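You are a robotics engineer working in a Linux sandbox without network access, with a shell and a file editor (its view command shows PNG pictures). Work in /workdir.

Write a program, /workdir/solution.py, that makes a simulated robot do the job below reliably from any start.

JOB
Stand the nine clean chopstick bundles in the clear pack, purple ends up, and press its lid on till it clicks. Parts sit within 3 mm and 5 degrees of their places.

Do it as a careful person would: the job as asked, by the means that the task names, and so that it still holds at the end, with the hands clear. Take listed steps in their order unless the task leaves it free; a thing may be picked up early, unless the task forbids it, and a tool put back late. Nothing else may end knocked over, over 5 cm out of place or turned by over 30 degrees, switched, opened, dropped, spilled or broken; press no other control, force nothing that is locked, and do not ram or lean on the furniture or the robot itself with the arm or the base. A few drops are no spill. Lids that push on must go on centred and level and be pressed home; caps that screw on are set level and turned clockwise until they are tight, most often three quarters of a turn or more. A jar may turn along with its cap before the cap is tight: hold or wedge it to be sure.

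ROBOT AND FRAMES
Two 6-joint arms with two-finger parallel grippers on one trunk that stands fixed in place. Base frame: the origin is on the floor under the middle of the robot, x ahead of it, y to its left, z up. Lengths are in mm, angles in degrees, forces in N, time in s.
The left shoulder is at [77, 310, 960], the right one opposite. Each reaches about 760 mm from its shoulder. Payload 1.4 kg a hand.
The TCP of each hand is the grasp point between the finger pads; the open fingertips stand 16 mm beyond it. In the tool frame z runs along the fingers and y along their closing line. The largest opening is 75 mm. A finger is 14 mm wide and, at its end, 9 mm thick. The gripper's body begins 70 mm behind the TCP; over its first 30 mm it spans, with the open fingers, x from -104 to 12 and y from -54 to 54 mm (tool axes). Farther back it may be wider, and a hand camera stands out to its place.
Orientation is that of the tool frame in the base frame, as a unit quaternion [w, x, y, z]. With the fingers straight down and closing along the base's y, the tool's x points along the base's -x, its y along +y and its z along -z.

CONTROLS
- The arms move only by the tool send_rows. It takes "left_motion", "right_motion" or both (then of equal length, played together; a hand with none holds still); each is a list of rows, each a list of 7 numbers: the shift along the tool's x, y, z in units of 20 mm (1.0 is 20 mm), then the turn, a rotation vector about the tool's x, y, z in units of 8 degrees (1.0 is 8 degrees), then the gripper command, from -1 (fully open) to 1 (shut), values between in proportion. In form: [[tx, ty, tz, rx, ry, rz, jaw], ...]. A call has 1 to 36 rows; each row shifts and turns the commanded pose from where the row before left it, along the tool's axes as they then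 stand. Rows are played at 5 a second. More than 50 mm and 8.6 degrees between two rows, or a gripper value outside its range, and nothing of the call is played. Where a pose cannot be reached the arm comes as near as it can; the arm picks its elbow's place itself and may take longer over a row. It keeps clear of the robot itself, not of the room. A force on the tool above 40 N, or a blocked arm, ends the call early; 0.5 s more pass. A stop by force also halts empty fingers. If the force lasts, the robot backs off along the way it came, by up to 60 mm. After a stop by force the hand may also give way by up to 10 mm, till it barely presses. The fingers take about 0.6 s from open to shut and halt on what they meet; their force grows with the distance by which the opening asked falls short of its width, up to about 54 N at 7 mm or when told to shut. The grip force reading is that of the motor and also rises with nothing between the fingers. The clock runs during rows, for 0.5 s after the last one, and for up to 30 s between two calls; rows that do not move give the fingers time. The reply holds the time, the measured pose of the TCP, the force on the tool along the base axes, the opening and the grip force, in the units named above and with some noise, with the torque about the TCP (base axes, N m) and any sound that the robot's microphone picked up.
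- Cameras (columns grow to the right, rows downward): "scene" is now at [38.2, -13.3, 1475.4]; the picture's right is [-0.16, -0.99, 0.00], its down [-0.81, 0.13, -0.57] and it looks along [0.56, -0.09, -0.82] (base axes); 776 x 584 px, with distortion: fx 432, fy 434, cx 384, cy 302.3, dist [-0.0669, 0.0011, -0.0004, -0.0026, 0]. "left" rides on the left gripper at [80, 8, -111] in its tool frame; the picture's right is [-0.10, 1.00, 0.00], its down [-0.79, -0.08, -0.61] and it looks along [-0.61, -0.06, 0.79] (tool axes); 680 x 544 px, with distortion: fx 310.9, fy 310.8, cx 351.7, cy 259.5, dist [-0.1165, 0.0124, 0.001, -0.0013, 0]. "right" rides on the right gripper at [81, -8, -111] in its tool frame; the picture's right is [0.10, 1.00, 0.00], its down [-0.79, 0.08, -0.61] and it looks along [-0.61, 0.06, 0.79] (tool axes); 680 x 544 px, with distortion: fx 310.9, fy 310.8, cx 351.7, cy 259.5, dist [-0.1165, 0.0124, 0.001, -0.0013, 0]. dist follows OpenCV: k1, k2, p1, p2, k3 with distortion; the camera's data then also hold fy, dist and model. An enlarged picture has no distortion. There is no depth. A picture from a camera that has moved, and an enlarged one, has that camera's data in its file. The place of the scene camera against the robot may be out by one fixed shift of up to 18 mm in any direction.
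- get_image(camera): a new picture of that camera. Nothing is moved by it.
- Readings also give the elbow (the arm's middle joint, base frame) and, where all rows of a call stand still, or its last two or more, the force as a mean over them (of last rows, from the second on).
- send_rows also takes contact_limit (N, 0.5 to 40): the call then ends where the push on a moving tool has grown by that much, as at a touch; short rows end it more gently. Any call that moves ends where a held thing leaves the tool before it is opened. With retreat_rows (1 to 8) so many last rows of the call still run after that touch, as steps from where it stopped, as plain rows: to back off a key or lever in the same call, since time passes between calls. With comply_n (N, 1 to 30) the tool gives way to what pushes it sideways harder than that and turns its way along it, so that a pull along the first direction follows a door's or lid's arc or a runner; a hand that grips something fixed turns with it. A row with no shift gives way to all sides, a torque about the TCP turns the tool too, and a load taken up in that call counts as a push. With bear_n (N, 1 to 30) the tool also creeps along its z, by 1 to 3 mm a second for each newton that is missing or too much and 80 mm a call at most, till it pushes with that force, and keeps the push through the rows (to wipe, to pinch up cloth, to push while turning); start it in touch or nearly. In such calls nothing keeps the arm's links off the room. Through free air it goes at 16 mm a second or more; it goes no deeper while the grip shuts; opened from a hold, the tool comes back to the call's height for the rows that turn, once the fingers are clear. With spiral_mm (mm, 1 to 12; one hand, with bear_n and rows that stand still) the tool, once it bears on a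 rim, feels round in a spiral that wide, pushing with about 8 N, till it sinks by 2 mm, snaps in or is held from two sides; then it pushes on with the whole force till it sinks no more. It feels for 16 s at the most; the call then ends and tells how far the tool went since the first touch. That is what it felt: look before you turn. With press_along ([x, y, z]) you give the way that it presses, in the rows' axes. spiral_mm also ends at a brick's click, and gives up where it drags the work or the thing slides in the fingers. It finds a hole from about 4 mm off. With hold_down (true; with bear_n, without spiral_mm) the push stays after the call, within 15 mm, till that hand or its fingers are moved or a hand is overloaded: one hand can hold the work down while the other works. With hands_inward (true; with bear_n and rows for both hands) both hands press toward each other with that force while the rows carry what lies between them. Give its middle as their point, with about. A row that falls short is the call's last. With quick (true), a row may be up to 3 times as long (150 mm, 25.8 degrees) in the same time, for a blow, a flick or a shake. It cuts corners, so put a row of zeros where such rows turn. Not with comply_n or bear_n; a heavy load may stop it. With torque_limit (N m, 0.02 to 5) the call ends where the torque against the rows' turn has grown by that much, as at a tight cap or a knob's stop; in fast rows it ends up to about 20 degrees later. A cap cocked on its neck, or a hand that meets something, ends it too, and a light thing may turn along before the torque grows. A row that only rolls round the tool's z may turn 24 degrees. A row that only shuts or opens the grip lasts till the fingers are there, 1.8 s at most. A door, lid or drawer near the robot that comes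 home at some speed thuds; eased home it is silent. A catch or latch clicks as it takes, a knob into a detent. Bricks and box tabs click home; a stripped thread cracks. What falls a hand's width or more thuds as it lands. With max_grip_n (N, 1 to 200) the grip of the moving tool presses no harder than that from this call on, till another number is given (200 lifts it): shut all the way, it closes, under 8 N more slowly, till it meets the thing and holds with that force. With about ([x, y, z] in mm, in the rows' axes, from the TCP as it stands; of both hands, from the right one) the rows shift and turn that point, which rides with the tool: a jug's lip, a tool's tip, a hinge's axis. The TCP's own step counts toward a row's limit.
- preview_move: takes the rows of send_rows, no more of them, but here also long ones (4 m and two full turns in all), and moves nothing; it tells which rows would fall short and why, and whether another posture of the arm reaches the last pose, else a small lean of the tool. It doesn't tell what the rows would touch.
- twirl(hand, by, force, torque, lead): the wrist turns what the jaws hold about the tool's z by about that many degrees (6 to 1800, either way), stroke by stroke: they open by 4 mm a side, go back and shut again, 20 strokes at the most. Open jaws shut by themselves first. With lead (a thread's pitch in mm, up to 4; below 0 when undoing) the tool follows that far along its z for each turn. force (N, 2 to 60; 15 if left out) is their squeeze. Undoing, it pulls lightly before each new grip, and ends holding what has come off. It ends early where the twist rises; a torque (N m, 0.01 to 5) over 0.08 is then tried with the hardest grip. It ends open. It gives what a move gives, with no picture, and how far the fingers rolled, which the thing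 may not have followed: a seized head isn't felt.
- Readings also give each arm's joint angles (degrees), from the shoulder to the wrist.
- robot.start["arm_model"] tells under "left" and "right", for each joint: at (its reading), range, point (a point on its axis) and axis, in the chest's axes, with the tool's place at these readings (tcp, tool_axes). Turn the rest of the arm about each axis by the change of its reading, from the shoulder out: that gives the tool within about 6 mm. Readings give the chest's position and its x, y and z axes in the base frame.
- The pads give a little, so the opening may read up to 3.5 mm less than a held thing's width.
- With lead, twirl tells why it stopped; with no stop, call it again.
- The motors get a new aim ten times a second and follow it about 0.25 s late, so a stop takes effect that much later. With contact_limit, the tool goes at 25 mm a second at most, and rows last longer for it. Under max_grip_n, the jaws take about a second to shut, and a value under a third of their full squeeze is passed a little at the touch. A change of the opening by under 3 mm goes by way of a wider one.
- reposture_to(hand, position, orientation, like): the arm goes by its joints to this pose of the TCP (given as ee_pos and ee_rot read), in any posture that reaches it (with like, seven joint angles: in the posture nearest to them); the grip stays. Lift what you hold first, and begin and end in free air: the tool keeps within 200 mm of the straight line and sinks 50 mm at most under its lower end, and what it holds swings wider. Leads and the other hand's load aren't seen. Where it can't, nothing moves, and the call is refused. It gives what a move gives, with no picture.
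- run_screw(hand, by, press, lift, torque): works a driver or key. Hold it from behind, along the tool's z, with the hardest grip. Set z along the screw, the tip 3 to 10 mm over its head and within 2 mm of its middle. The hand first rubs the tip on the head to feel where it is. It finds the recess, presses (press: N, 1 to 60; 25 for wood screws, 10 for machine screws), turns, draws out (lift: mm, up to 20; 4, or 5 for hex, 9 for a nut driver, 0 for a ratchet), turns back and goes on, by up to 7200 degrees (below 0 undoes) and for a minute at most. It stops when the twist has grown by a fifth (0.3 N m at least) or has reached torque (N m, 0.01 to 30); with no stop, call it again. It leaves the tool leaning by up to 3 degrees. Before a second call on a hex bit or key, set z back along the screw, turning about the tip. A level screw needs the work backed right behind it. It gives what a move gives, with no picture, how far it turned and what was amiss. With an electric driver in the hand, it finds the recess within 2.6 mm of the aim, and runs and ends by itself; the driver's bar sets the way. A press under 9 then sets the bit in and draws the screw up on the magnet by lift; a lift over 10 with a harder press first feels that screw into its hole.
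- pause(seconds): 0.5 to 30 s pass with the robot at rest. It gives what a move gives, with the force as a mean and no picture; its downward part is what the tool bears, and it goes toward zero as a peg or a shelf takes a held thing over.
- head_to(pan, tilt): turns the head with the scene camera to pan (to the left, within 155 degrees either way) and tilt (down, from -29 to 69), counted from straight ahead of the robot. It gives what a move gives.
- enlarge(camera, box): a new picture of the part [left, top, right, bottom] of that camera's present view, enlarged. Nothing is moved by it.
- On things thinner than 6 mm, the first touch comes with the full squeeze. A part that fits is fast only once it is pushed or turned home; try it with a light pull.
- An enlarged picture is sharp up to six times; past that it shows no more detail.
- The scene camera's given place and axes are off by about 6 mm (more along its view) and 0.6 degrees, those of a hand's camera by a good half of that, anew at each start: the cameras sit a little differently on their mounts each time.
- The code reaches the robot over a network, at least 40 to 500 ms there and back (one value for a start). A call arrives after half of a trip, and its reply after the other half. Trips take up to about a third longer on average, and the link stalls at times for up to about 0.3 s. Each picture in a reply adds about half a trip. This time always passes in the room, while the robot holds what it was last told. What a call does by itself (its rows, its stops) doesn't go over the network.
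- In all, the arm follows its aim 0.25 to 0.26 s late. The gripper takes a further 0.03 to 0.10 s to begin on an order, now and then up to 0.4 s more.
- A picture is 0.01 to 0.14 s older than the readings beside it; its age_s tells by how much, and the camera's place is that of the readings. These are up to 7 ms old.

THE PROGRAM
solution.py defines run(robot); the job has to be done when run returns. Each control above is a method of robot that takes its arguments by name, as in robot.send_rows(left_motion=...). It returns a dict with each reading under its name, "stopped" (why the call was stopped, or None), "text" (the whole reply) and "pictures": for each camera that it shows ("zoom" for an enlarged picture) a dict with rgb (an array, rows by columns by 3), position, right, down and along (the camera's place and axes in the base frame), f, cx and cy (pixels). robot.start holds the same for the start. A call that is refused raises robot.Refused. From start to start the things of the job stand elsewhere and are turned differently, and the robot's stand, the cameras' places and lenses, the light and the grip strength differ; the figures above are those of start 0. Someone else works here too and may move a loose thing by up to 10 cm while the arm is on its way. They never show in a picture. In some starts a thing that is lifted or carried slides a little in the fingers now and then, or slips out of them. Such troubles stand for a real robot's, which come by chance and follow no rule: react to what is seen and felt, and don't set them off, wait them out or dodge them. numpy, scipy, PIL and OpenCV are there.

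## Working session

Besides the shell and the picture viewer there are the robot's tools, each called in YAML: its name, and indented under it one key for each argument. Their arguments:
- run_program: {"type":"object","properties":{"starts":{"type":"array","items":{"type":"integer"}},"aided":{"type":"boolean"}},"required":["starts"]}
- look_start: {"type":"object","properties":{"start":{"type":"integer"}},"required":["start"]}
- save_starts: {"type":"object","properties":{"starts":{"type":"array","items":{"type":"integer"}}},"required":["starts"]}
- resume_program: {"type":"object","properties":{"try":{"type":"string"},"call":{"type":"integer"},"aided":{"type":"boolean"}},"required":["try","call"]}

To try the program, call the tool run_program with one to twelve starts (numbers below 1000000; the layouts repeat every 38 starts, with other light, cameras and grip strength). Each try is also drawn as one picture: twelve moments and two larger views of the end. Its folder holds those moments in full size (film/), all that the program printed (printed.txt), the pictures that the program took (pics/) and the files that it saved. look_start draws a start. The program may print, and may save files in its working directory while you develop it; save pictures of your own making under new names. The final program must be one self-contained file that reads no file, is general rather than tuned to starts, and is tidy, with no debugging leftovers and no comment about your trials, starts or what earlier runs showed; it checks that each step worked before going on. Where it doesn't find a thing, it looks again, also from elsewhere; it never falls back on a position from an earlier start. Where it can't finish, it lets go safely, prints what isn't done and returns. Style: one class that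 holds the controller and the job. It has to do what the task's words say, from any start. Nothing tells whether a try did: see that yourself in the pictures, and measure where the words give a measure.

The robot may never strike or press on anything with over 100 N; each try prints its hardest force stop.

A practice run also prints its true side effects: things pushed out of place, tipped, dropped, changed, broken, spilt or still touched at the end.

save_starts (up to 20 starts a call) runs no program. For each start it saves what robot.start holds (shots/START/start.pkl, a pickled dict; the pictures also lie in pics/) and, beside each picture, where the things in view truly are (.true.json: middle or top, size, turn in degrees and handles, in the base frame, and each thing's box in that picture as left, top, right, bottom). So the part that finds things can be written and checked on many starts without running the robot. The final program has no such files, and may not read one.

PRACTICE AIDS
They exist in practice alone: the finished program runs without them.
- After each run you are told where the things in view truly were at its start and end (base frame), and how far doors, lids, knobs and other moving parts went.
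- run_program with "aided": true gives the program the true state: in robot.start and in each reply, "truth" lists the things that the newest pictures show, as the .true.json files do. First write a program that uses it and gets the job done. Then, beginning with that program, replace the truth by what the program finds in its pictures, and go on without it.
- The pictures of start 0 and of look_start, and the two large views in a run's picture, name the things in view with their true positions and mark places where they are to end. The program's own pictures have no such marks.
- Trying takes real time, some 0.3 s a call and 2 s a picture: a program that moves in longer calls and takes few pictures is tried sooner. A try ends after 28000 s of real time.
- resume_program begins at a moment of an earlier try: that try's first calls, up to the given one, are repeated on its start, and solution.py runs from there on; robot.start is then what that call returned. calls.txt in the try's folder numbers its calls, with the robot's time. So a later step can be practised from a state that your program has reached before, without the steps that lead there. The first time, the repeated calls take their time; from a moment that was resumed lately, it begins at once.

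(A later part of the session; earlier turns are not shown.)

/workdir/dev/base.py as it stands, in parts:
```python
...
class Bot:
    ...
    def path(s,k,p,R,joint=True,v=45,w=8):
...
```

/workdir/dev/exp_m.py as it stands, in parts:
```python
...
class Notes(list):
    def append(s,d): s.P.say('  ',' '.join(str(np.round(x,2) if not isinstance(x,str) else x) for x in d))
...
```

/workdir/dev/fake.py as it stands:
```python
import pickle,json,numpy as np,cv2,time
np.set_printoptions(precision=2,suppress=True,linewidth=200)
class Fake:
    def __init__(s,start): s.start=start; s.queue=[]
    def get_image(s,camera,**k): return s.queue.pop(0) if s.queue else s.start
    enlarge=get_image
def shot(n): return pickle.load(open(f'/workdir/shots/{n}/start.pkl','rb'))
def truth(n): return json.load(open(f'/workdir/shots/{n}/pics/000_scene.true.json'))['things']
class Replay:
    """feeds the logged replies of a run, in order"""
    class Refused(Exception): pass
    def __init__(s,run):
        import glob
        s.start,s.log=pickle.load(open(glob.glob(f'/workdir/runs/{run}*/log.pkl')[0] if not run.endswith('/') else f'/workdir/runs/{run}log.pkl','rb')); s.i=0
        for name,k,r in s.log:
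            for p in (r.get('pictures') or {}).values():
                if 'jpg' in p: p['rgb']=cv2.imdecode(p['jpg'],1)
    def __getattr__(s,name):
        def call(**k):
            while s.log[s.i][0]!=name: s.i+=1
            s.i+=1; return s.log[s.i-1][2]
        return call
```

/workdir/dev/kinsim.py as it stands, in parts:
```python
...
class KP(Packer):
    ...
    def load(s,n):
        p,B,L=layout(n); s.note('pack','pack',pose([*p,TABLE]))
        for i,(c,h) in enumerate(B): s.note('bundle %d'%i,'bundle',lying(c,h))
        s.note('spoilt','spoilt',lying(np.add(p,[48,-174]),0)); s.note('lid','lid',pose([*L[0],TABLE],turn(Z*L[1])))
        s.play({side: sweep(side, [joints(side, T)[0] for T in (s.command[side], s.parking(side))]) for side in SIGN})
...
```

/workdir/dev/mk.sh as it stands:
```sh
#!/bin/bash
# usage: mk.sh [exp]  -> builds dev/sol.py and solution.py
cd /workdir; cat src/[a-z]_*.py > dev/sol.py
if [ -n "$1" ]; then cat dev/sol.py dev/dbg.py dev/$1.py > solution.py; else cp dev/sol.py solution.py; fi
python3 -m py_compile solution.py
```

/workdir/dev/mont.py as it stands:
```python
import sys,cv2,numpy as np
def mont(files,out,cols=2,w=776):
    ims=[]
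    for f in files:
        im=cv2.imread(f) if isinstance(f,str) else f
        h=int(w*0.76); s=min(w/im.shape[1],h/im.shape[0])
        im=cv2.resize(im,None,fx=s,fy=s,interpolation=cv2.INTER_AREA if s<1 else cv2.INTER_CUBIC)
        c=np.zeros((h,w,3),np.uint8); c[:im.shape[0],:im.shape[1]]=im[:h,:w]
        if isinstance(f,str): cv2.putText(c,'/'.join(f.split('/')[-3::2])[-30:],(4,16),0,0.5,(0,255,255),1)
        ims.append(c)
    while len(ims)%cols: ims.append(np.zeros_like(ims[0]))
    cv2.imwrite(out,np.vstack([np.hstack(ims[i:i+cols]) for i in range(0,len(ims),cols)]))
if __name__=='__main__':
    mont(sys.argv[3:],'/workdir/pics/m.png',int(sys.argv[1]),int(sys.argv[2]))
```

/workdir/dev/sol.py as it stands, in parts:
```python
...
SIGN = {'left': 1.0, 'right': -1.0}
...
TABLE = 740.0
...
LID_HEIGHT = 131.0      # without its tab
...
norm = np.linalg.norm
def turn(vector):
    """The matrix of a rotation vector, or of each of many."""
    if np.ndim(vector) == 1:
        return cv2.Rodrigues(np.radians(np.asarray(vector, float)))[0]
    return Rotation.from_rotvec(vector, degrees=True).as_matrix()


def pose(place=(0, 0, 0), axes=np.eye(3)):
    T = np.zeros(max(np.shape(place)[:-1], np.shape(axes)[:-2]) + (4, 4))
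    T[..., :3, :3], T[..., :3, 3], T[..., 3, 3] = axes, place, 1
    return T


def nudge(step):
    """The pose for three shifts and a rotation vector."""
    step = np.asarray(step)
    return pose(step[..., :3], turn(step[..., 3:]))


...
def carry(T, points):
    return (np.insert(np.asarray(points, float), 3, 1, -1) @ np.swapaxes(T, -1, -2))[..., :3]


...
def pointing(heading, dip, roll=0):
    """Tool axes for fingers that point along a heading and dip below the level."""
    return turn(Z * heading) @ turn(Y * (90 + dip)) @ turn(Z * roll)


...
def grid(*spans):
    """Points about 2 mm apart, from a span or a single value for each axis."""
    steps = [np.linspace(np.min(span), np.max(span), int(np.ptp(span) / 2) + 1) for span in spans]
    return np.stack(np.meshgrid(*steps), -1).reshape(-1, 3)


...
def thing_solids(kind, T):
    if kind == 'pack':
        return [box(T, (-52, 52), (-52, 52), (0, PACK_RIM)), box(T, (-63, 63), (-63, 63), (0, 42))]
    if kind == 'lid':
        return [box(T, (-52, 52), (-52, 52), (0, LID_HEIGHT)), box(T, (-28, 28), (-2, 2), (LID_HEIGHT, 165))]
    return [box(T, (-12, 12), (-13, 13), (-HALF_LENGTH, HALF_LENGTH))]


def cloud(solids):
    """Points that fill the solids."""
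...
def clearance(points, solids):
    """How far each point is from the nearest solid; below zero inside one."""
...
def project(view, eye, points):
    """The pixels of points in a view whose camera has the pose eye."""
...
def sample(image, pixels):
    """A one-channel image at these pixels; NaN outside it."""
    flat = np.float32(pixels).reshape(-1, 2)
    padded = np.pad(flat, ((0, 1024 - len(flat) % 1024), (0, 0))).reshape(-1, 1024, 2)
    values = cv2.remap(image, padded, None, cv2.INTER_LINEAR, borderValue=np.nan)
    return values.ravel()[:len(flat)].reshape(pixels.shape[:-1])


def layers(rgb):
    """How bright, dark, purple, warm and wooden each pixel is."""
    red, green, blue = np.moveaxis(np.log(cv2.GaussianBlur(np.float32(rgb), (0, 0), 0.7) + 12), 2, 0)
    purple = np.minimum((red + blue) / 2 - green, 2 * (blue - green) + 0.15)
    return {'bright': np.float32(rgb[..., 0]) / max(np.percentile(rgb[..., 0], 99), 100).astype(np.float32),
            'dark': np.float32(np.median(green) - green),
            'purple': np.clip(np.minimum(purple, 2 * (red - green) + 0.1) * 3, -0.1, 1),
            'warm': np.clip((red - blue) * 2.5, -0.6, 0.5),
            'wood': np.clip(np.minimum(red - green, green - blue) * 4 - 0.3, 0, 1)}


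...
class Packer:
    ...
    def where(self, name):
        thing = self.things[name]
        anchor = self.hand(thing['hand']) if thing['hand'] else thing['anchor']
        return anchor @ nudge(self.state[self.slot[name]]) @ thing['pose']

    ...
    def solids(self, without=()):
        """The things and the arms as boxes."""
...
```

View /workdir/pics/m.png

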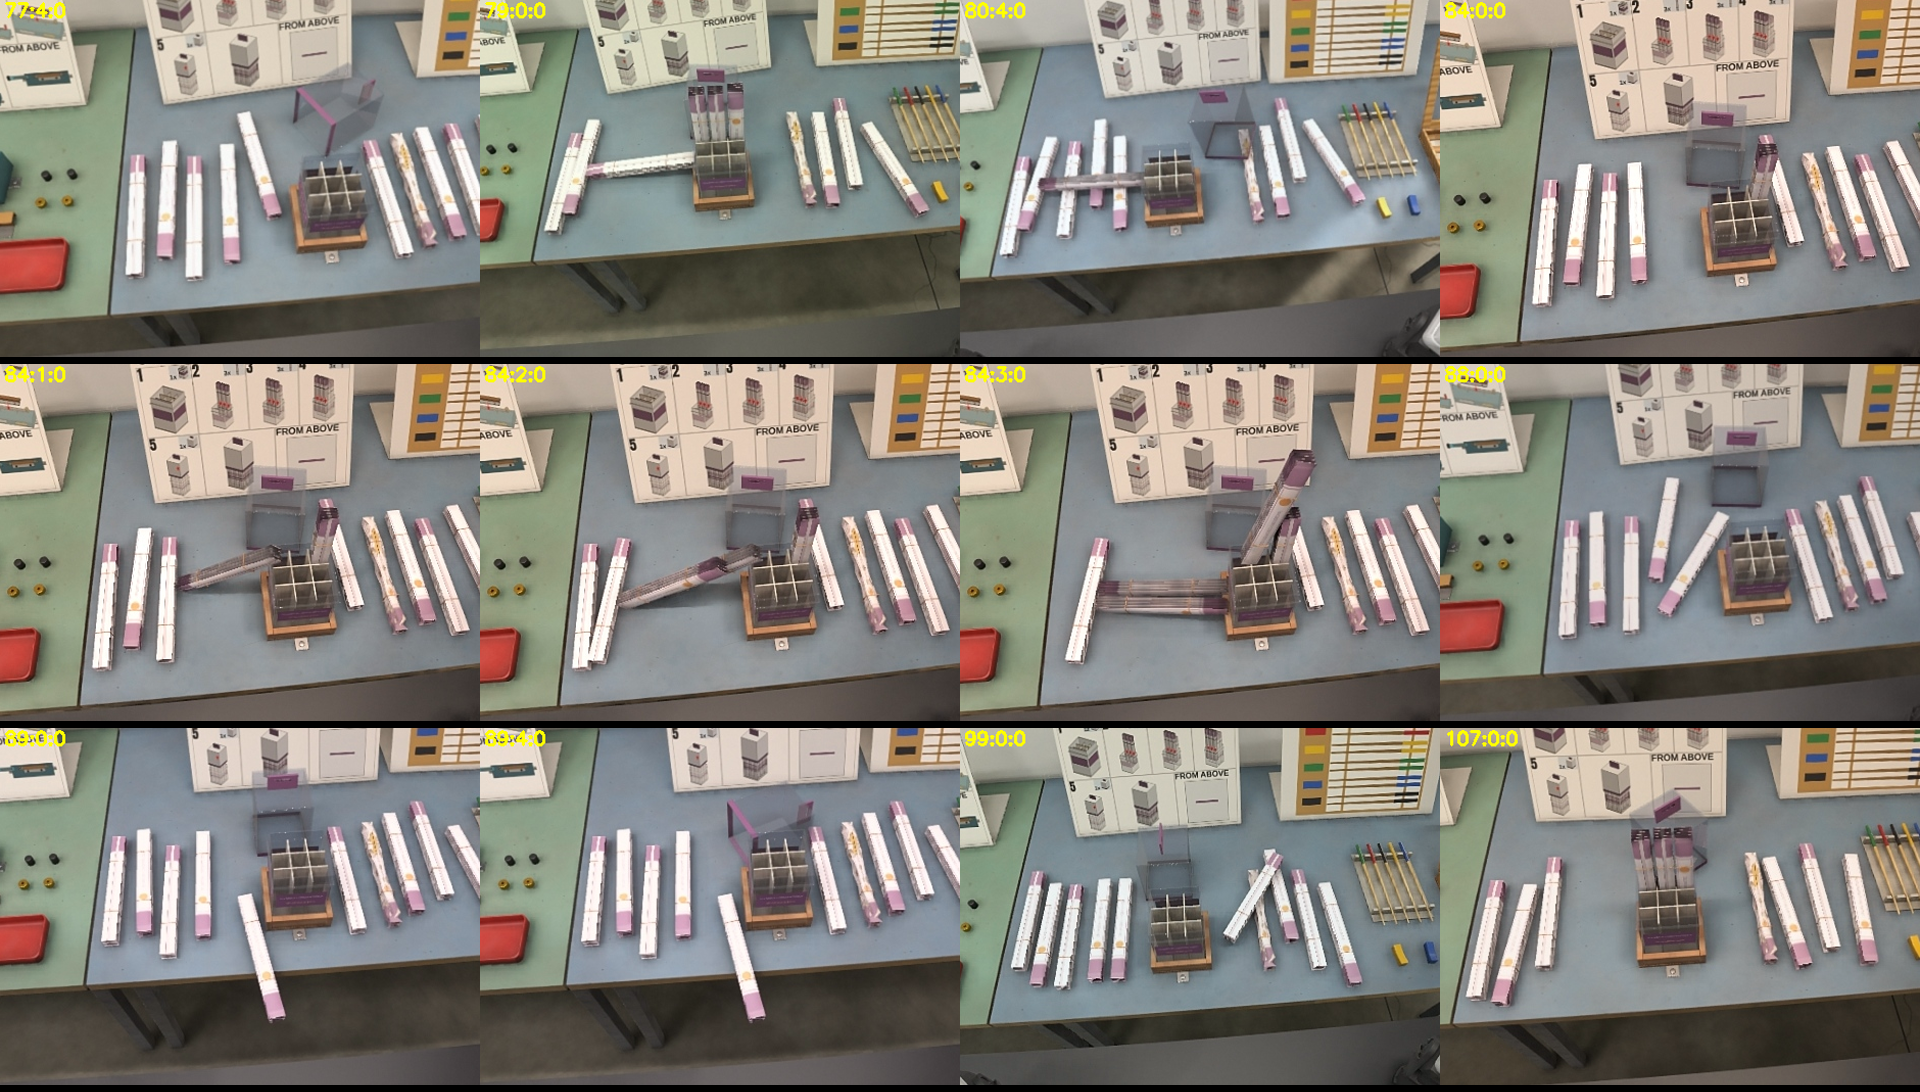

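```bash
cd /workdir/dev; cat > /tmp/l.py <<'E'
import pickle,cv2,sys,numpy as np
sys.path.insert(0,'/workdir/dev')
from mont import mont
from sol import *
ims=[]
for a in sys.argv[1:]:
    r,k,v=a.split(':'); d=pickle.load(open(f'/workdir/runs/023_start{r}/drops.pkl','rb'))[int(k)][int(v)]
    rgb=cv2.imdecode(d['jpg'],1); L=layers(rgb)
    R,G,B=np.moveaxis(np.log(cv2.GaussianBlur(np.float32(rgb),(0,0),.7)+12),2,0)
    g=lambda x,a,b:cv2.cvtColor(np.uint8(np.clip((x-a)/(b-a),0,1)*255),cv2.COLOR_GRAY2BGR)
    ims+=[rgb[...,::-1].copy(),g(L['purple'],-.1,1),g(R-G,-.25,.25),g(L['warm'],-.6,.5)]
mont(ims,'/workdir/pics/m.png',4,480)
E
python3 /tmp/l.py 84:3:3 84:3:4 80:0:5 99:0:6; cat /tmp/m7.txt | wc -l
```

```text
0
```

View /workdir/pics/m.png

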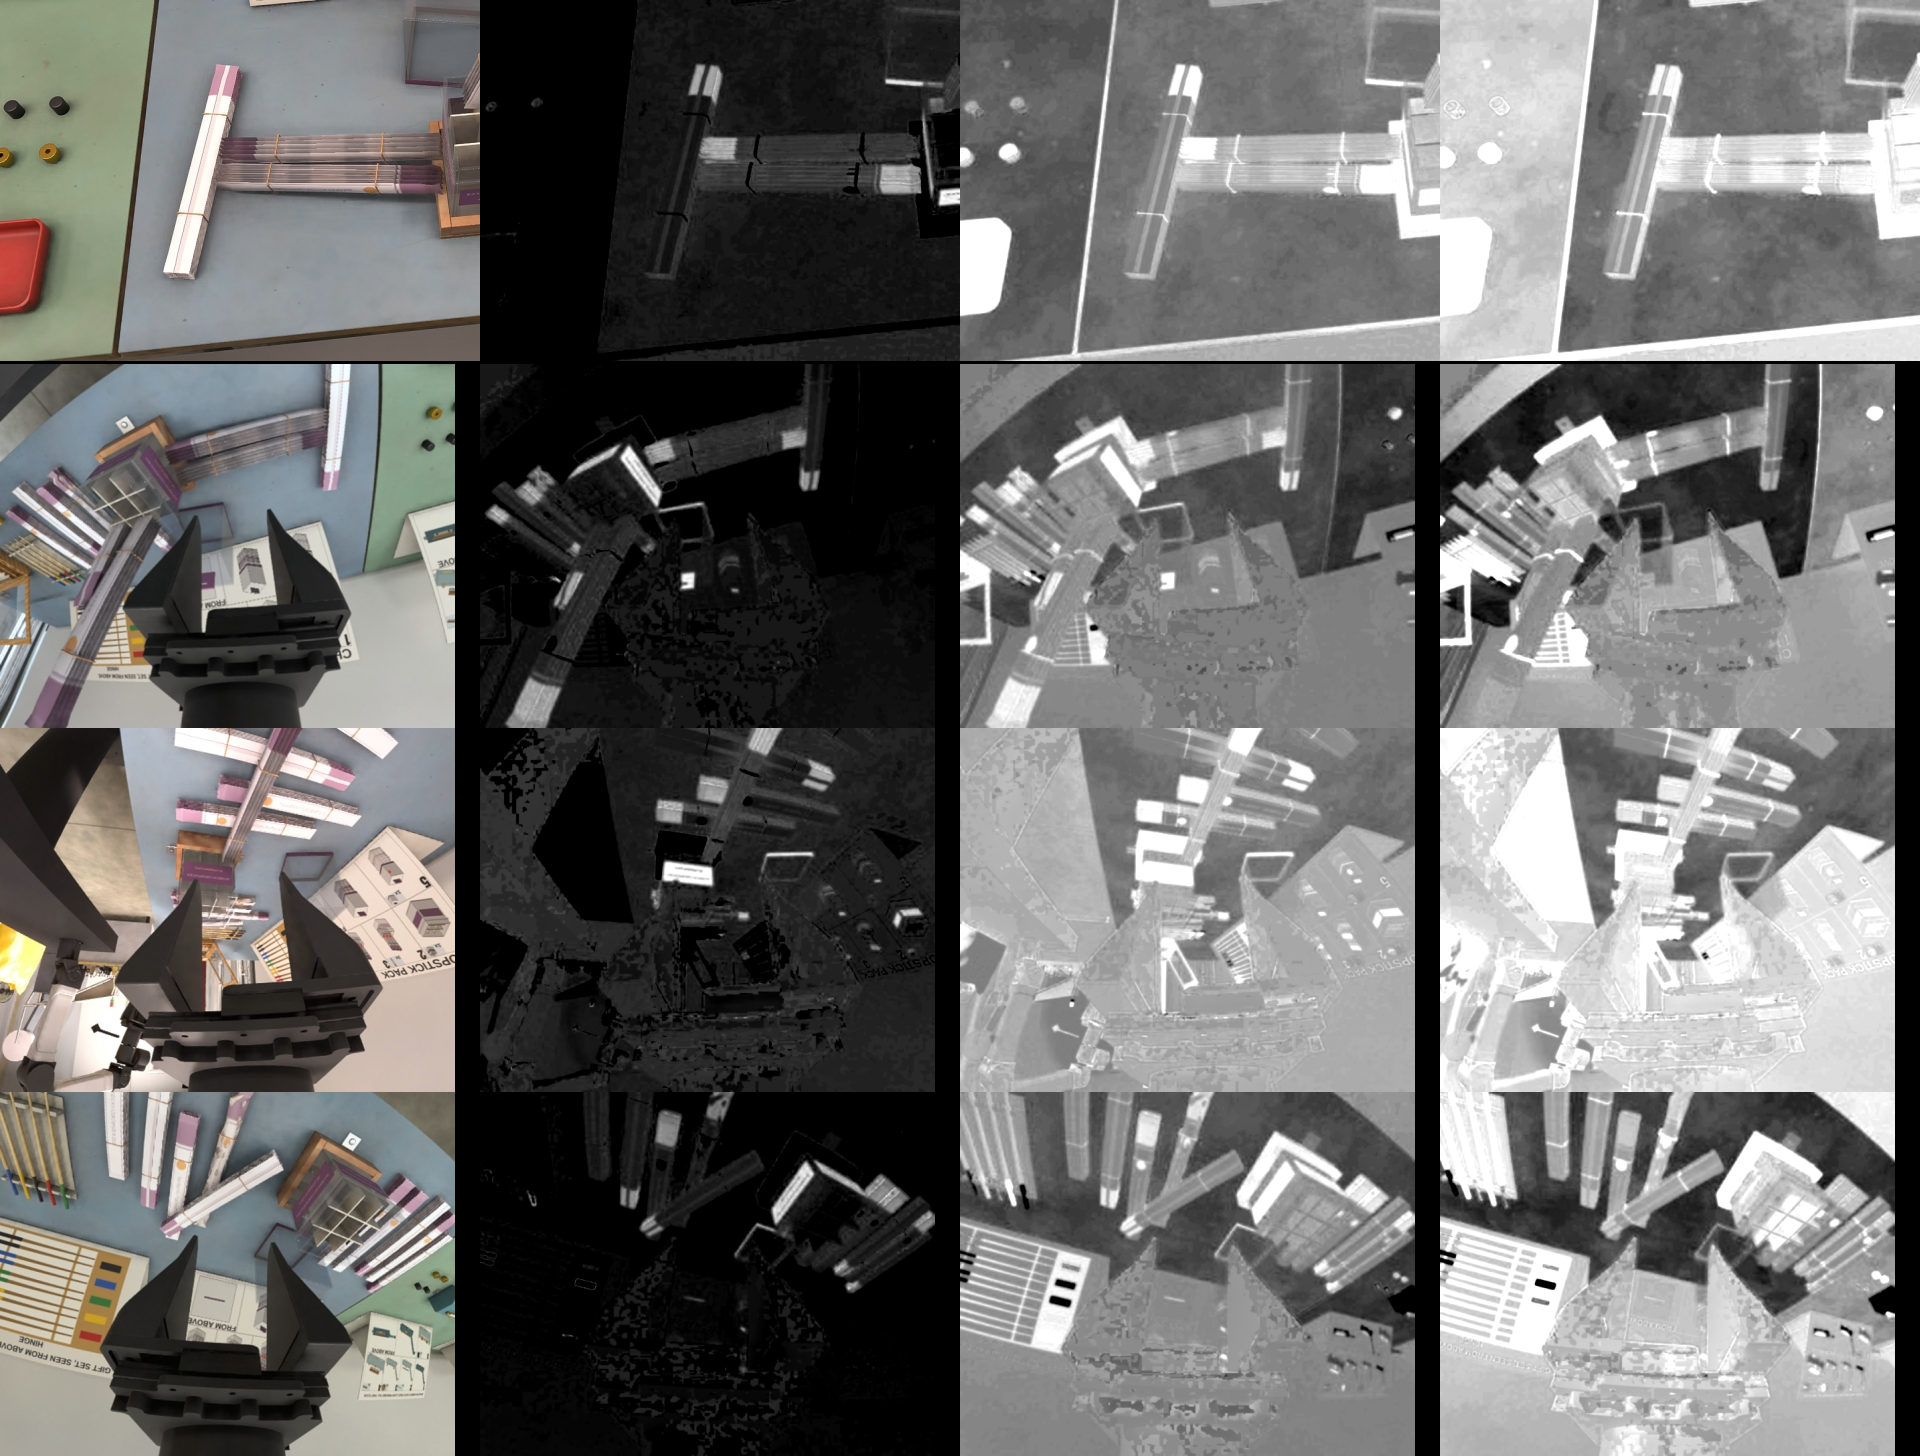

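```bash
cd /workdir/dev; export OMP_NUM_THREADS=1 OPENBLAS_NUM_THREADS=1; cat /tmp/m7.txt | tail -12; ls m7.pkl; python3 - <<'E'
import pickle,numpy as np
np.set_printoptions(precision=2,suppress=True,linewidth=200)
D=pickle.load(open('m7.pkl','rb'))
R=[(run,s,*D[run][s]) for run in D for s in D[run] if len(D[run][s][2])>=5]
S=np.array([r[2] for r in R]); sd=np.array([np.sqrt(np.diag(r[3])) for r in R]); print(len(R)); print('mean',S.mean(0)); print('std',S.std(0)); print('post sd',sd.mean(0))
A=np.c_[S[:,3:6],np.ones(len(S))]
for j in (0,1,2,10,11,12,13,14,15):
    c=np.linalg.lstsq(A,S[:,j],rcond=None)[0]; print(j,c,'res %.2f'%(S[:,j]-A@c).std())
E
```

```text
021_start43 l 8 [ 0.5  0.6 -0.8 -1.1 -2.9  5.8] [-7.1 -1.  -1.2 -0.1 -1.2  0.5]
021_start43 r 8 [ 0.  -0.1  0.6  4.5  0.2  3.3] [21.1 -4.  -2.4 -0.1 -0.7  0.2]
021_start39 l 6 [-0.1  0.9 -0.  -1.2  1.1  1.2] [-3.6 -0.2  1.7 -0.1 -1.6 -0.3]
021_start39 r 7 [-0.  -0.4 -0.1 -6.8  0.5 -0.8] [-27.5  -2.    4.9   0.3  -0.5  -0. ]ls: cannot access 'm7.pkl': No such file or directory
Traceback (most recent call last):
  File "<stdin>", line 3, in <module>
FileNotFoundError: [Errno 2] No such file or directory: 'm7.pkl'
```

```bash
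cd /workdir; python3 - <<'E'
p='src/a_head.py'; s=open(p).read()
s=s.replace("""            'warm': np.clip""","""            'red': red - green,
            'warm': np.clip""").replace("How bright, dark, purple, warm and wooden","How bright, dark, purple, red, warm and wooden")
open(p,'w').write(s)
E
dev/mk.sh exp_h; cat > dev/hunt.py <<'E'
from fake import *
from sol import *
import sys
def rings(radius, *heights):
    return np.array([turn(Z * angle) @ [radius, 0, height] for height in heights for angle in range(0, 360, 60)])
def square(half, height):
    return np.array([turn(Z * angle) @ [half, along, height] for angle in range(0, 360, 90) for along in range(-45, 46, 15)])
def plate(xs, zs):
    return np.array([[x, 0, LID_HEIGHT + z] for x in xs for z in zs])
MARKS = {'bundle': [('purple', 2, rings(9, 85, 100, 115)), ('purple', -1, rings(7, 55, 72)), ('purple', -0.5, rings(7, 132)),
                    ('table', -3, rings(10, *range(-115, 116, 23))), ('table', 1, rings(21, *range(-100, 101, 40))), ('table', 0.3, rings(6, -134, 134))],
         'lid': [('purple', 1, plate((-24, -8, 8, 24), (4, 12, 30))), ('purple', -1, np.vstack([plate((-38, 38), (5, 17, 29)), plate((-20, 0, 20), (-10, 44))])),
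                 ('purple', 2, square(52, 6)), ('purple', -1, square(52, 22)), ('purple', -1, square(52, -10))]}
SPOT={'bundle':Z*100,'lid':Z*(LID_HEIGHT+17)}
def attitudes(kind):
    if kind=='bundle':
        return np.array([pointing(h,d) for d in (0,6,-6,12,-12,*range(-90,-12,8),*range(18,60,8)) for h in np.arange(0,360,6/max(np.cos(np.radians(d)),.1))])
    return np.array([pointing(h,d,r) for d,rolls in ((-90,(0,)),(0,(0,90))) for r in rolls for h in range(0,360,8)])
class H(Packer):
    def __init__(s): s.random=np.random.default_rng(0); s.debug=[]
    def fix(self, view):
        eye=view['eye']
        pixels = project(view, eye, carry(self.where('pack'), grid((-130, 290), (-350, 350), 0)[::23]))
        red, dark = sample(view['red'], pixels), sample(view['dark'], pixels)
        bare = red < np.nanpercentile(red, 50)
        other = np.maximum((view['red'] - np.median(red[bare])) / 0.05, (np.median(dark[bare]) - view['dark']) / 0.25)
        return dict(view, table=np.float32(np.clip(1.5 - other, 0, 1)), purple=np.clip(view['purple'],0,0.5))
    def likeness(self, views, kind, poses):
        total=0
        for layer,weight,points in MARKS[kind]:
            points=carry(poses,points)
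            for view in views:
                total=total+weight*np.nan_to_num(sample(view[layer],project(view,view['eye'],points)),nan=0.1).mean(1)
        return total
    def spots(self,views,count=40):
        pack=self.where('pack')[:3,3]
        points=np.moveaxis(np.mgrid[-260:330:6,-460:440:6,6:380:6],0,-1)+pack
        value=sum(np.nan_to_num(sample(cv2.GaussianBlur(view['purple'],(0,0),2),project(view,view['eye'],points)),nan=0.1) for view in views)
        peaks=value==ndimage.maximum_filter(value,5)
        points=points[peaks][np.argsort(-value[peaks])[:300]]
        return points[clearance(points,self.solids(without=SIGN))>0][:count]
    def hunt(self,views,kind,spots):
        turns=attitudes(kind); found=[]
        seeds=[]
        for spot in spots:
            poses=pose(spot-turns@SPOT[kind],turns)
            poses=poses[carry(poses,cloud(thing_solids(kind,pose()))[::7])[...,2].min(1)>TABLE-14]
            if len(poses):
                value=self.likeness(views,kind,poses); seeds+=[(value[i],poses[i]) for i in value.argsort()[-2:]]
        for value,T in sorted(seeds,key=lambda s:-s[0])[:24]:
            for spread in (1,1,.7,.5,.3,.2):
                poses=T@nudge(self.random.normal(size=(80,6))*np.linspace(0,spread,80)[:,None]*[5,5,5,3,3,3])
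                values=self.likeness(views,kind,poses); T=poses[values.argmax()]
            found.append((values.max(),T))
        return sorted(found,key=lambda f:-f[0])
def load(r,k):
    D=pickle.load(open(f'/workdir/runs/023_start{r}/drops.pkl','rb'))[k]
    P=H(); P.__dict__.update(D[0]['P']); truth={}
    for d in D:
        for t in d['truth']: truth[tuple(t['centre'])]=t
    views=[P.fix(dict(d,**layers(cv2.imdecode(d['jpg'],1)))) for d in D]
    for n in list(P.things):
        if P.things[n]['kind'] not in('pack','standing'): del P.things[n]
    pk=P.where('pack')[:3,3]; off=pk-[round((pk[0]-35)/50)*50+35,round(pk[1]/50)*50,740]
    return P,views,[t for t in truth.values() if 'bundle' in t['name'] and not(t['centre'][2]==872) or 'lid' in t['name']],off
def one(a):
    r,k=map(int,a.split(':')); P,views,truth,off=load(r,k); t0=time.time(); views=[views[0]]+views[4:]; out=[a]
    spots=P.spots(views); np.set_printoptions(precision=0)
    for kind in('bundle','lid'):
        kept=[]; T0=[t for t in truth if kind in t['name']]; o=[]
        for v,T in P.hunt(views,kind,spots):
            if any(norm(T[:3,3]-U[:3,3])<18 for U in kept): continue
            kept.append(T); c=carry(T,Z*(82 if kind=='lid' else 0))-off; t=min(T0,key=lambda t:norm(c-t['centre'])); e=c-t['centre']
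            o.append('%.1f%s'%(v,'X' if norm(e)>15 else '(%d,%d,%d|%d)'%(*e.round(),round(min(abs(np.degrees(np.arccos(T[2,2]))-x) for x in (t.get('tilt',0),180-t.get('tilt',0)))))))
        out+=['\n  ',kind,len(T0),*o[:13 if kind=='bundle' else 3]]
    print(*out,'%.0fs'%(time.time()-t0),flush=True)
if __name__=='__main__':
    for a in sys.argv[1:] or '77:4 79:0 80:4 84:0 84:1 84:2 84:3 88:0 89:4 99:0 107:0'.split(): one(a)
E
cd dev; export OMP_NUM_THREADS=1 OPENBLAS_NUM_THREADS=1; timeout 560 python3 hunt.py
```

```text
77:4 
   bundle 10 7.0(4,0,4|1) 6.5(2,0,1|0) 5.8(5,0,-2|1) 5.6(6,-2,2|0) 5.5(1,4,5|1) 5.5(3,1,-4|1) 4.6(6,-1,-3|3) 4.0(7,3,-3|0) 4.0(4,-5,2|1) 3.8(2,1,2|0) 3.4X 2.3X 
   lid 1 1.2X 1.2X 1.2X 13s
79:0 
   bundle 7 5.2(1,1,0|0) 5.1(2,1,1|1) 4.2(0,3,7|1) 3.5(5,-5,-1|1) 3.3(0,1,3|5) 3.2X 3.1(-2,-1,4|2) 2.6X 1.9X 1.8X 1.6X 
   lid 1 2.3(1,-1,-1|0) 1.1X 0.9X 14s
80:4 
   bundle 10 6.3(1,-2,3|0) 6.0(0,0,4|1) 5.8(3,-3,-2|3) 5.7(2,1,-1|0) 5.0(3,0,1|0) 4.8(-1,4,2|3) 4.4X 3.8(1,-6,3|0) 3.7(5,7,-3|2) 3.4(5,-2,-8|3) 3.3(-3,1,10|4) 
   lid 1 2.6(3,11,-2|10) 1.2X 1.1X 15s
84:0 
   bundle 9 6.6(1,0,3|1) 6.2(6,0,1|0) 6.0(4,2,0|1) 5.8(-1,-1,3|2) 5.3(5,5,5|0) 4.6(0,-3,2|0) 4.5(5,-1,4|1) 3.9(2,2,-2|1) 2.7X 
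   lid 1 1.3X 1.1X 0.9X 14s
84:1 
   bundle 9 6.2(7,1,0|0) 6.0(4,2,2|1) 5.6(5,0,-6|0) 5.1(4,5,6|0) 4.3(1,1,-2|2) 4.2(-1,0,2|4) 3.9(2,-1,0|0) 3.5(13,-1,-5|2) 3.5(3,1,-2|2) 
   lid 1 0.9X 0.9X 0.9X 17s
84:2 
   bundle 9 6.1(7,1,1|0) 6.0(3,2,1|0) 5.2(5,6,8|1) 4.2(2,-6,0|0) 4.1(5,1,-1|2) 3.7X 3.6(13,-1,-5|1) 3.3(1,0,2|0) 2.7X 2.0X 
   lid 1 1.2X 1.2X 1.1X 16s
84:3 
   bundle 9 5.9(4,2,1|0) 5.9(8,2,0|0) 5.4(2,3,-1|1) 5.1(4,5,7|0) 3.7(-1,0,7|0) 3.5(-1,-1,5|2) 3.5(9,0,-3|1) 2.9X 2.9(-2,4,-6|7) 
   lid 1 1.4X 1.2X 1.1X 16s
88:0 
   bundle 10 6.3(1,0,4|1) 6.2(3,1,-3|1) 6.2(2,0,1|2) 6.1(3,0,1|1) 5.9(1,4,5|0) 5.9(5,-1,1|1) 5.5(0,1,1|0) 4.4(2,-3,5|1) 3.9(6,0,1|0) 2.8X 2.7X 
   lid 1 2.8(4,-5,-2|4) 1.2X 1.0X 17s
89:4 
   bundle 10 7.0(4,0,4|0) 6.0(3,0,-1|0) 6.0(0,1,1|1) 5.6(-1,4,4|0) 5.5(-1,-1,6|1) 5.4(8,-3,-1|0) 4.5(3,-6,7|1) 4.4(3,3,2|1) 4.0(9,5,-1|2) 
   lid 1 1.6X 1.6X 1.4X 10s
99:0 
   bundle 10 6.4(2,0,5|0) 6.3(3,0,5|1) 5.5(5,-6,3|0) 5.5(1,0,1|1) 5.1(2,1,0|0) 4.8(2,-3,0|2) 4.7(-1,5,4|1) 4.6(5,0,1|1) 3.3(1,1,1|3) 
   lid 1 1.2X 1.1X 1.0X 13s
107:0 
   bundle 7 5.9(2,1,1|0) 5.6(2,1,4|0) 5.2(3,-3,-2|3) 4.9(2,5,5|0) 4.6X 4.2X 3.5(2,-1,0|2) 3.5(-1,-7,7|1) 3.2(5,1,-1|0) 
   lid 1 1.3X 1.3X 1.1X 13s
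```

```bash
cd /workdir; ls; ls dev; wc -l src/*.py; cat dev/mk.sh; cat src/a_head.py
```

```text
__pycache__
dev
pics
runs
shots
solution.py
src
start0
base.py
boxcal.py
cal.pkl
calls.py
dbg.py
dropview.py
exp_a.py
exp_b.py
exp_c.py
exp_cal.py
exp_d.py
exp_e.py
exp_f.py
exp_g.py
exp_h.py
exp_j.py
exp_k.py
exp_m.py
exp_n.py
fake.py
ho.py
hunt.py
ik.py
kin.py
kinlid.py
kinsim.py
l1.py
l2.py
l3.py
l4.py
l5.py
l6.py
m1.py
m2.pkl
m2.py
m3.py
m4.py
m5.py
m6.py
m7.py
mk.sh
mont.py
plot_trace.py
r1.py
r2.py
r3.py
r4.py
sol.py
src_021
t1.py
t2.py
t3.py
vis.py
  262 src/a_head.py
   95 src/b_edges.py
  229 src/c_core.py
  111 src/d_move.py
   69 src/e_survey.py
  152 src/f_pick.py
   96 src/g_fill.py
  204 src/h_lid.py
   42 src/i_work.py
 1260 total
#!/bin/bash
# usage: mk.sh [exp]  -> builds dev/sol.py and solution.py
cd /workdir; cat src/[a-z]_*.py > dev/sol.py
if [ -n "$1" ]; then cat dev/sol.py dev/dbg.py dev/$1.py > solution.py; else cp dev/sol.py solution.py; fi
python3 -m py_compile solution.py
"""Stands nine chopstick bundles in their pack, purple ends up, and presses the lid on.

Lengths are in mm and angles in degrees. A pose is a 4 x 4 matrix in the base frame.
A bundle's z points to its purple end and its x runs across the flat sleeves.
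The pack and the lid have their origin on the table, z up, and the lid's x along its tab.
"""
import itertools

import cv2
import numpy as np
from scipy import ndimage
from scipy.interpolate import BPoly
from scipy.spatial.transform import Rotation

SIGN = {'left': 1.0, 'right': -1.0}
OTHER = {'left': 'right', 'right': 'left'}
TABLE = 740.0
PITCH = 31.0            # from cell to cell
DIVIDER_TOP = 129.0     # heights above the table
PACK_RIM = 148.0
PACK_FLOOR = 12.0
LID_SEAT = 126.0
LID_HEIGHT = 131.0      # without its tab
TAB = np.array([28.0, 2.0, 17.0])       # half sizes
CARDS = 320.0           # how far behind the pack the instruction cards stand
HALF_LENGTH = 120.0     # of a bundle
SAG = np.array([0.05, 0.08, 0.23, 0.85])        # how far the joints yield unread, for each N m
PLAY = [0.4] * 3 + [0.1] * 3                    # what no model of the arm foretells
JOINT_RANGE = [-95, -80, 38, -82, -82, -112], [95, 110, 168, 82, 82, 112]
X, Y, Z = np.eye(3)
inv = np.linalg.inv
norm = np.linalg.norm


def turn(vector):
    """The matrix of a rotation vector, or of each of many."""
    if np.ndim(vector) == 1:
        return cv2.Rodrigues(np.radians(np.asarray(vector, float)))[0]
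    return Rotation.from_rotvec(vector, degrees=True).as_matrix()


def pose(place=(0, 0, 0), axes=np.eye(3)):
    T = np.zeros(max(np.shape(place)[:-1], np.shape(axes)[:-2]) + (4, 4))
    T[..., :3, :3], T[..., :3, 3], T[..., 3, 3] = axes, place, 1
    return T


def nudge(step):
    """The pose for three shifts and a rotation vector."""
    step = np.asarray(step)
    return pose(step[..., :3], turn(step[..., 3:]))


def gap(A, B):
    """The step that leads from pose A to pose B, along A's axes."""
    D = inv(A) @ B
    return np.concatenate([D[..., :3, 3], Rotation.from_matrix(D[..., :3, :3]).as_rotvec(degrees=True)], -1)


def carry(T, points):
    return (np.insert(np.asarray(points, float), 3, 1, -1) @ np.swapaxes(T, -1, -2))[..., :3]


def unit(vectors):
    return vectors / (norm(vectors, axis=-1, keepdims=True) + 1e-12)


def pointing(heading, dip, roll=0):
    """Tool axes for fingers that point along a heading and dip below the level."""
    return turn(Z * heading) @ turn(Y * (90 + dip)) @ turn(Z * roll)


def box(T, x, y, z):
    """A solid, as its middle's pose and its half sizes, from three spans along T's axes."""
    spans = np.array([x, y, z], float)
    return T @ pose(spans.mean(1)), np.abs(np.diff(spans)[:, 0]) / 2


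def grid(*spans):
    """Points about 2 mm apart, from a span or a single value for each axis."""
    steps = [np.linspace(np.min(span), np.max(span), int(np.ptp(span) / 2) + 1) for span in spans]
    return np.stack(np.meshgrid(*steps), -1).reshape(-1, 3)


def links(side, q):
    """The tool's pose, and the four points from shoulder to wrist, at these joint angles."""
    swing, shoulder, elbow, pitch, yaw, roll = np.transpose(q)[..., None]
    axes, place, points = turn(Z * swing), np.array([60, 300 * SIGN[side], 960]), []
    for bend, link in zip((0, shoulder, elbow - 90, pitch), ([20, 0, 0], [0, 0, 264], [245, 0, 60], [74, 0, 0])):
        axes = axes @ turn(Y * bend)
        place = place + axes @ link
        points.append(place)
    axes = axes @ turn(Z * yaw) @ turn(Y * 90) @ turn(Z * roll)
    return pose(place + axes @ [44, 0, 166.3], axes), np.stack(points, -2)


def joints(side, T):
    """The joint angles for a tool pose, and how far they keep from their limits."""
    upper, fore = 264, np.hypot(245, 60)
    x, y, z = (carry(T, [-44, 0, -166.3]) - [60, 300 * SIGN[side], 960]).T
    swing = np.degrees(np.arctan2(y, x))
    ahead, aside, above = np.moveaxis(turn(Z * -swing[..., None]) @ T[..., :3, :3], (-2, -1), (0, 1))
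    dip = np.arctan2(-above[2], ahead[2])
    out, up = np.hypot(x, y) - 20 - 74 * np.cos(dip), z + 74 * np.sin(dip)
    span = np.hypot(out, up)
    bend = np.arccos(np.clip((span ** 2 - upper ** 2 - fore ** 2) / (2 * upper * fore), -1, 1))
    shoulder = np.degrees(np.arctan2(out, up) - np.arctan2(fore * np.sin(bend), upper + fore * np.cos(bend)))
    elbow = np.degrees(bend + np.arctan2(60, 245))
    pitch = np.degrees(dip) + 90 - shoulder - elbow
    yaw = np.degrees(np.arcsin(np.clip(aside[2], -1, 1)))
    below = -ahead * np.sin(dip) - above * np.cos(dip)
    roll = np.degrees(np.arctan2(-below[1], below[0]))
    margin = np.min([118 - shoulder, shoulder + 88, 175 - elbow, upper + fore - span - 4,
                     88 - abs(pitch), 88 - abs(yaw), 118 - abs(roll), 100 - abs(swing)], 0)
    return np.transpose([swing, shoulder, elbow, pitch, yaw, roll]), margin


def curve(stations, shares):
    """Points of a smooth curve from the first station to the last, bent toward those between."""
    return BPoly(np.array(stations)[:, None], [0, 1])(shares)


def sweep(side, stations):
    """Tool poses, one row apart, while the joints ease along a curve of angles."""
    shares = np.linspace(0, 1, 25)
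    angles = curve(stations, shares)
    poses = links(side, angles)[0]
    steps = gap(poses[:-1], poses[1:])
    paces = [norm(steps[:, :3], axis=1) / 40, norm(steps[:, 3:], axis=1) / 7, np.abs(np.diff(angles.T)).max(0) / 6]
    rows = np.cumsum([0, *np.max(paces, 0) + 1e-6])
    marks = np.cumsum(np.convolve(np.ones(int(rows[-1]) + 1), np.ones(4)))
    return list(links(side, curve(stations, np.interp(marks / marks[-1] * rows[-1], rows, shares)))[0])


def weight_torques(side, q):
    """Roughly what the arm's weight asks of its second to fifth joint, in N m."""
    T, P = links(side, q)
    across = turn(Z * q[0]) @ Y
    axes = [across, across, across, np.cross(unit(P[3] - P[2]), across)]
    places = np.array([(P[0] + P[1]) / 2, (P[1] + P[2]) / 2, P[3], P[3] + T[:3, :3] @ [6, 0, 58]])
    weights = np.array([1.2, 1.0, 0.4, 0.95])[:, None] * -9.8e-3 * Z
    return np.array([np.cross(places[j:] - P[j], weights[j:]).sum(0) @ axes[j] for j in range(4)])


def hand_solids(T, opening):
    half = opening / 2
    solids = [box(T, (-104, 12), (-max(half + 17, 44), max(half + 17, 44)), (-100, -70)),
              box(T, (-82, -6), (-38, 38), (-200, -100)), box(T, (10, 96), (-22, 22), (-135, -97))]
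    for way in (1, -1):
        for back, thick, span in ((10, 10, (-4, 16)), (32, 13, (-30, -4)), (70, 16, (-70, -30))):
            solids.append(box(T, (-back, 7), (way * half, way * (half + thick)), span))
    return solids


def bones(side, T):
    """Points down the middle of an arm from its elbow to its fingers, which keep within 50 mm of them."""
    points = links(side, joints(side, T)[0])[1]
    forearm = np.moveaxis(np.linspace(points[..., 1, :], points[..., 2, :], 7), 0, -2)
    hand = [[-44, 0, -166], [-75, 0, -90], [-15, 0, -90], [65, 0, -111], [-15, 0, -25]]
    return np.concatenate([forearm, points[..., 2:, :].mean(-2, keepdims=True), carry(T, hand)], -2)


def arm_solids(side, T):
    q = joints(side, T)[0]
    P, across, solids = links(side, q)[1], turn(Z * q[0]) @ Y, []
    for a, b, r in zip(P, P[1:], (45, 42, 34)):
        along = unit(b - a)
        solids.append(box(pose(a, np.c_[along, across, np.cross(along, across)]),
                          (-r, norm(b - a) + r), (-r, r), (-r, r)))
    return solids


def thing_solids(kind, T):
    if kind == 'pack':
        return [box(T, (-52, 52), (-52, 52), (0, PACK_RIM)), box(T, (-63, 63), (-63, 63), (0, 42))]
    if kind == 'lid':
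        return [box(T, (-52, 52), (-52, 52), (0, LID_HEIGHT)), box(T, (-28, 28), (-2, 2), (LID_HEIGHT, 165))]
    return [box(T, (-12, 12), (-13, 13), (-HALF_LENGTH, HALF_LENGTH))]


def cloud(solids):
    """Points that fill the solids."""
    points = []
    for T, half in solids:
        steps = [np.linspace(-h, h, 2 + int(h / 14)) for h in half]
        points.append(carry(T, np.stack(np.meshgrid(*steps), -1).reshape(-1, 3)))
    return np.vstack(points)


def clearance(points, solids):
    """How far each point is from the nearest solid; below zero inside one."""
    frames, halves = (np.array(part, np.float32) for part in zip(*solids))
    local = inv(frames)[:, :3] @ np.float32(np.insert(np.reshape(points, (-1, 3)), 3, 1, 1).T)
    beyond = np.abs(local) - halves[..., None]
    distances = np.sqrt(np.square(np.maximum(beyond, 0)).sum(1)) + np.minimum(beyond.max(1), 0)
    return distances.min(0).reshape(np.shape(points)[:-1])


def hidden(points, eye, solids):
    """Which points lie behind a solid, as seen from the eye."""
    frames, halves = map(np.array, zip(*solids))
    start = (eye - frames[:, None, :3, 3]) @ frames[:, :3, :3]
    ray = (points - eye) @ frames[:, :3, :3] + 1e-9
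    a, b = (-halves[:, None] - start) / ray, (halves[:, None] - start) / ray
    enter, leave = np.minimum(a, b).max(2), np.maximum(a, b).min(2)
    return ((enter < leave) & (enter > 0) & (enter < 0.985)).any(0)


def camera_pose(shot):
    u, _, v = np.linalg.svd(np.c_[shot['right'], shot['down'], shot['along']])
    return pose(shot['position'], u @ v)


def project(view, eye, points):
    """The pixels of points in a view whose camera has the pose eye."""
    x, y, z = np.moveaxis((points - eye[:3, 3]) @ eye[:3, :3], -1, 0)
    x, y = x / np.maximum(z, 1), y / np.maximum(z, 1)
    k1, k2, p1, p2 = view['dist'][:4]
    r = np.minimum(x * x + y * y, 4)
    gain = 1 + k1 * r + k2 * r * r
    bent = [x * gain + 2 * p1 * x * y + p2 * (r + 2 * x * x), y * gain + p1 * (r + 2 * y * y) + 2 * p2 * x * y]
    return np.stack(bent, -1) * view['focal'] + view['centre']


def sample(image, pixels):
    """A one-channel image at these pixels; NaN outside it."""
    flat = np.float32(pixels).reshape(-1, 2)
    padded = np.pad(flat, ((0, 1024 - len(flat) % 1024), (0, 0))).reshape(-1, 1024, 2)
    values = cv2.remap(image, padded, None, cv2.INTER_LINEAR, borderValue=np.nan)
    return values.ravel()[:len(flat)].reshape(pixels.shape[:-1])


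def layers(rgb):
    """How bright, dark, purple, red, warm and wooden each pixel is."""
    red, green, blue = np.moveaxis(np.log(cv2.GaussianBlur(np.float32(rgb), (0, 0), 0.7) + 12), 2, 0)
    purple = np.minimum((red + blue) / 2 - green, 2 * (blue - green) + 0.15)
    return {'bright': np.float32(rgb[..., 0]) / max(np.percentile(rgb[..., 0], 99), 100).astype(np.float32),
            'dark': np.float32(np.median(green) - green),
            'purple': np.clip(np.minimum(purple, 2 * (red - green) + 0.1) * 3, -0.1, 1),
            'red': red - green,
            'warm': np.clip((red - blue) * 2.5, -0.6, 0.5),
            'wood': np.clip(np.minimum(red - green, green - blue) * 4 - 0.3, 0, 1)}


def strokes(start, end, outward, count):
    """Points along a straight edge, each followed by the edge's direction and its outward normal."""
    points = np.linspace(start, end, count)
    return np.c_[points, np.tile(np.r_[unit(np.subtract(end, start)), outward], (count, 1))]


def find_edges(profiles, offsets, pixel, is_line):
    """Where each profile falls from bright to dark, or has a thin line, and whether it clearly does."""
    step = offsets[1] - offsets[0]
    blur = max(0.8, 0.8 * pixel / step)
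    strength = -2.5 * blur ** (1 + is_line) * ndimage.gaussian_filter1d(
        profiles, blur, axis=1, order=1 + is_line, mode='nearest')
    best = np.clip((strength * np.exp(-0.4 * (offsets / offsets[-1]) ** 2)).argmax(1), 1, len(offsets) - 2)
    before, peak, after = (strength[np.arange(len(best)), best + i] for i in (-1, 0, 1))
    shift = np.clip(0.5 * (before - after) / np.minimum(before - 2 * peak + after, -1e-9), -1, 1)
    return offsets[best] + shift * step, (peak > 0.04) & (best > 1) & (best < len(offsets) - 2)
```

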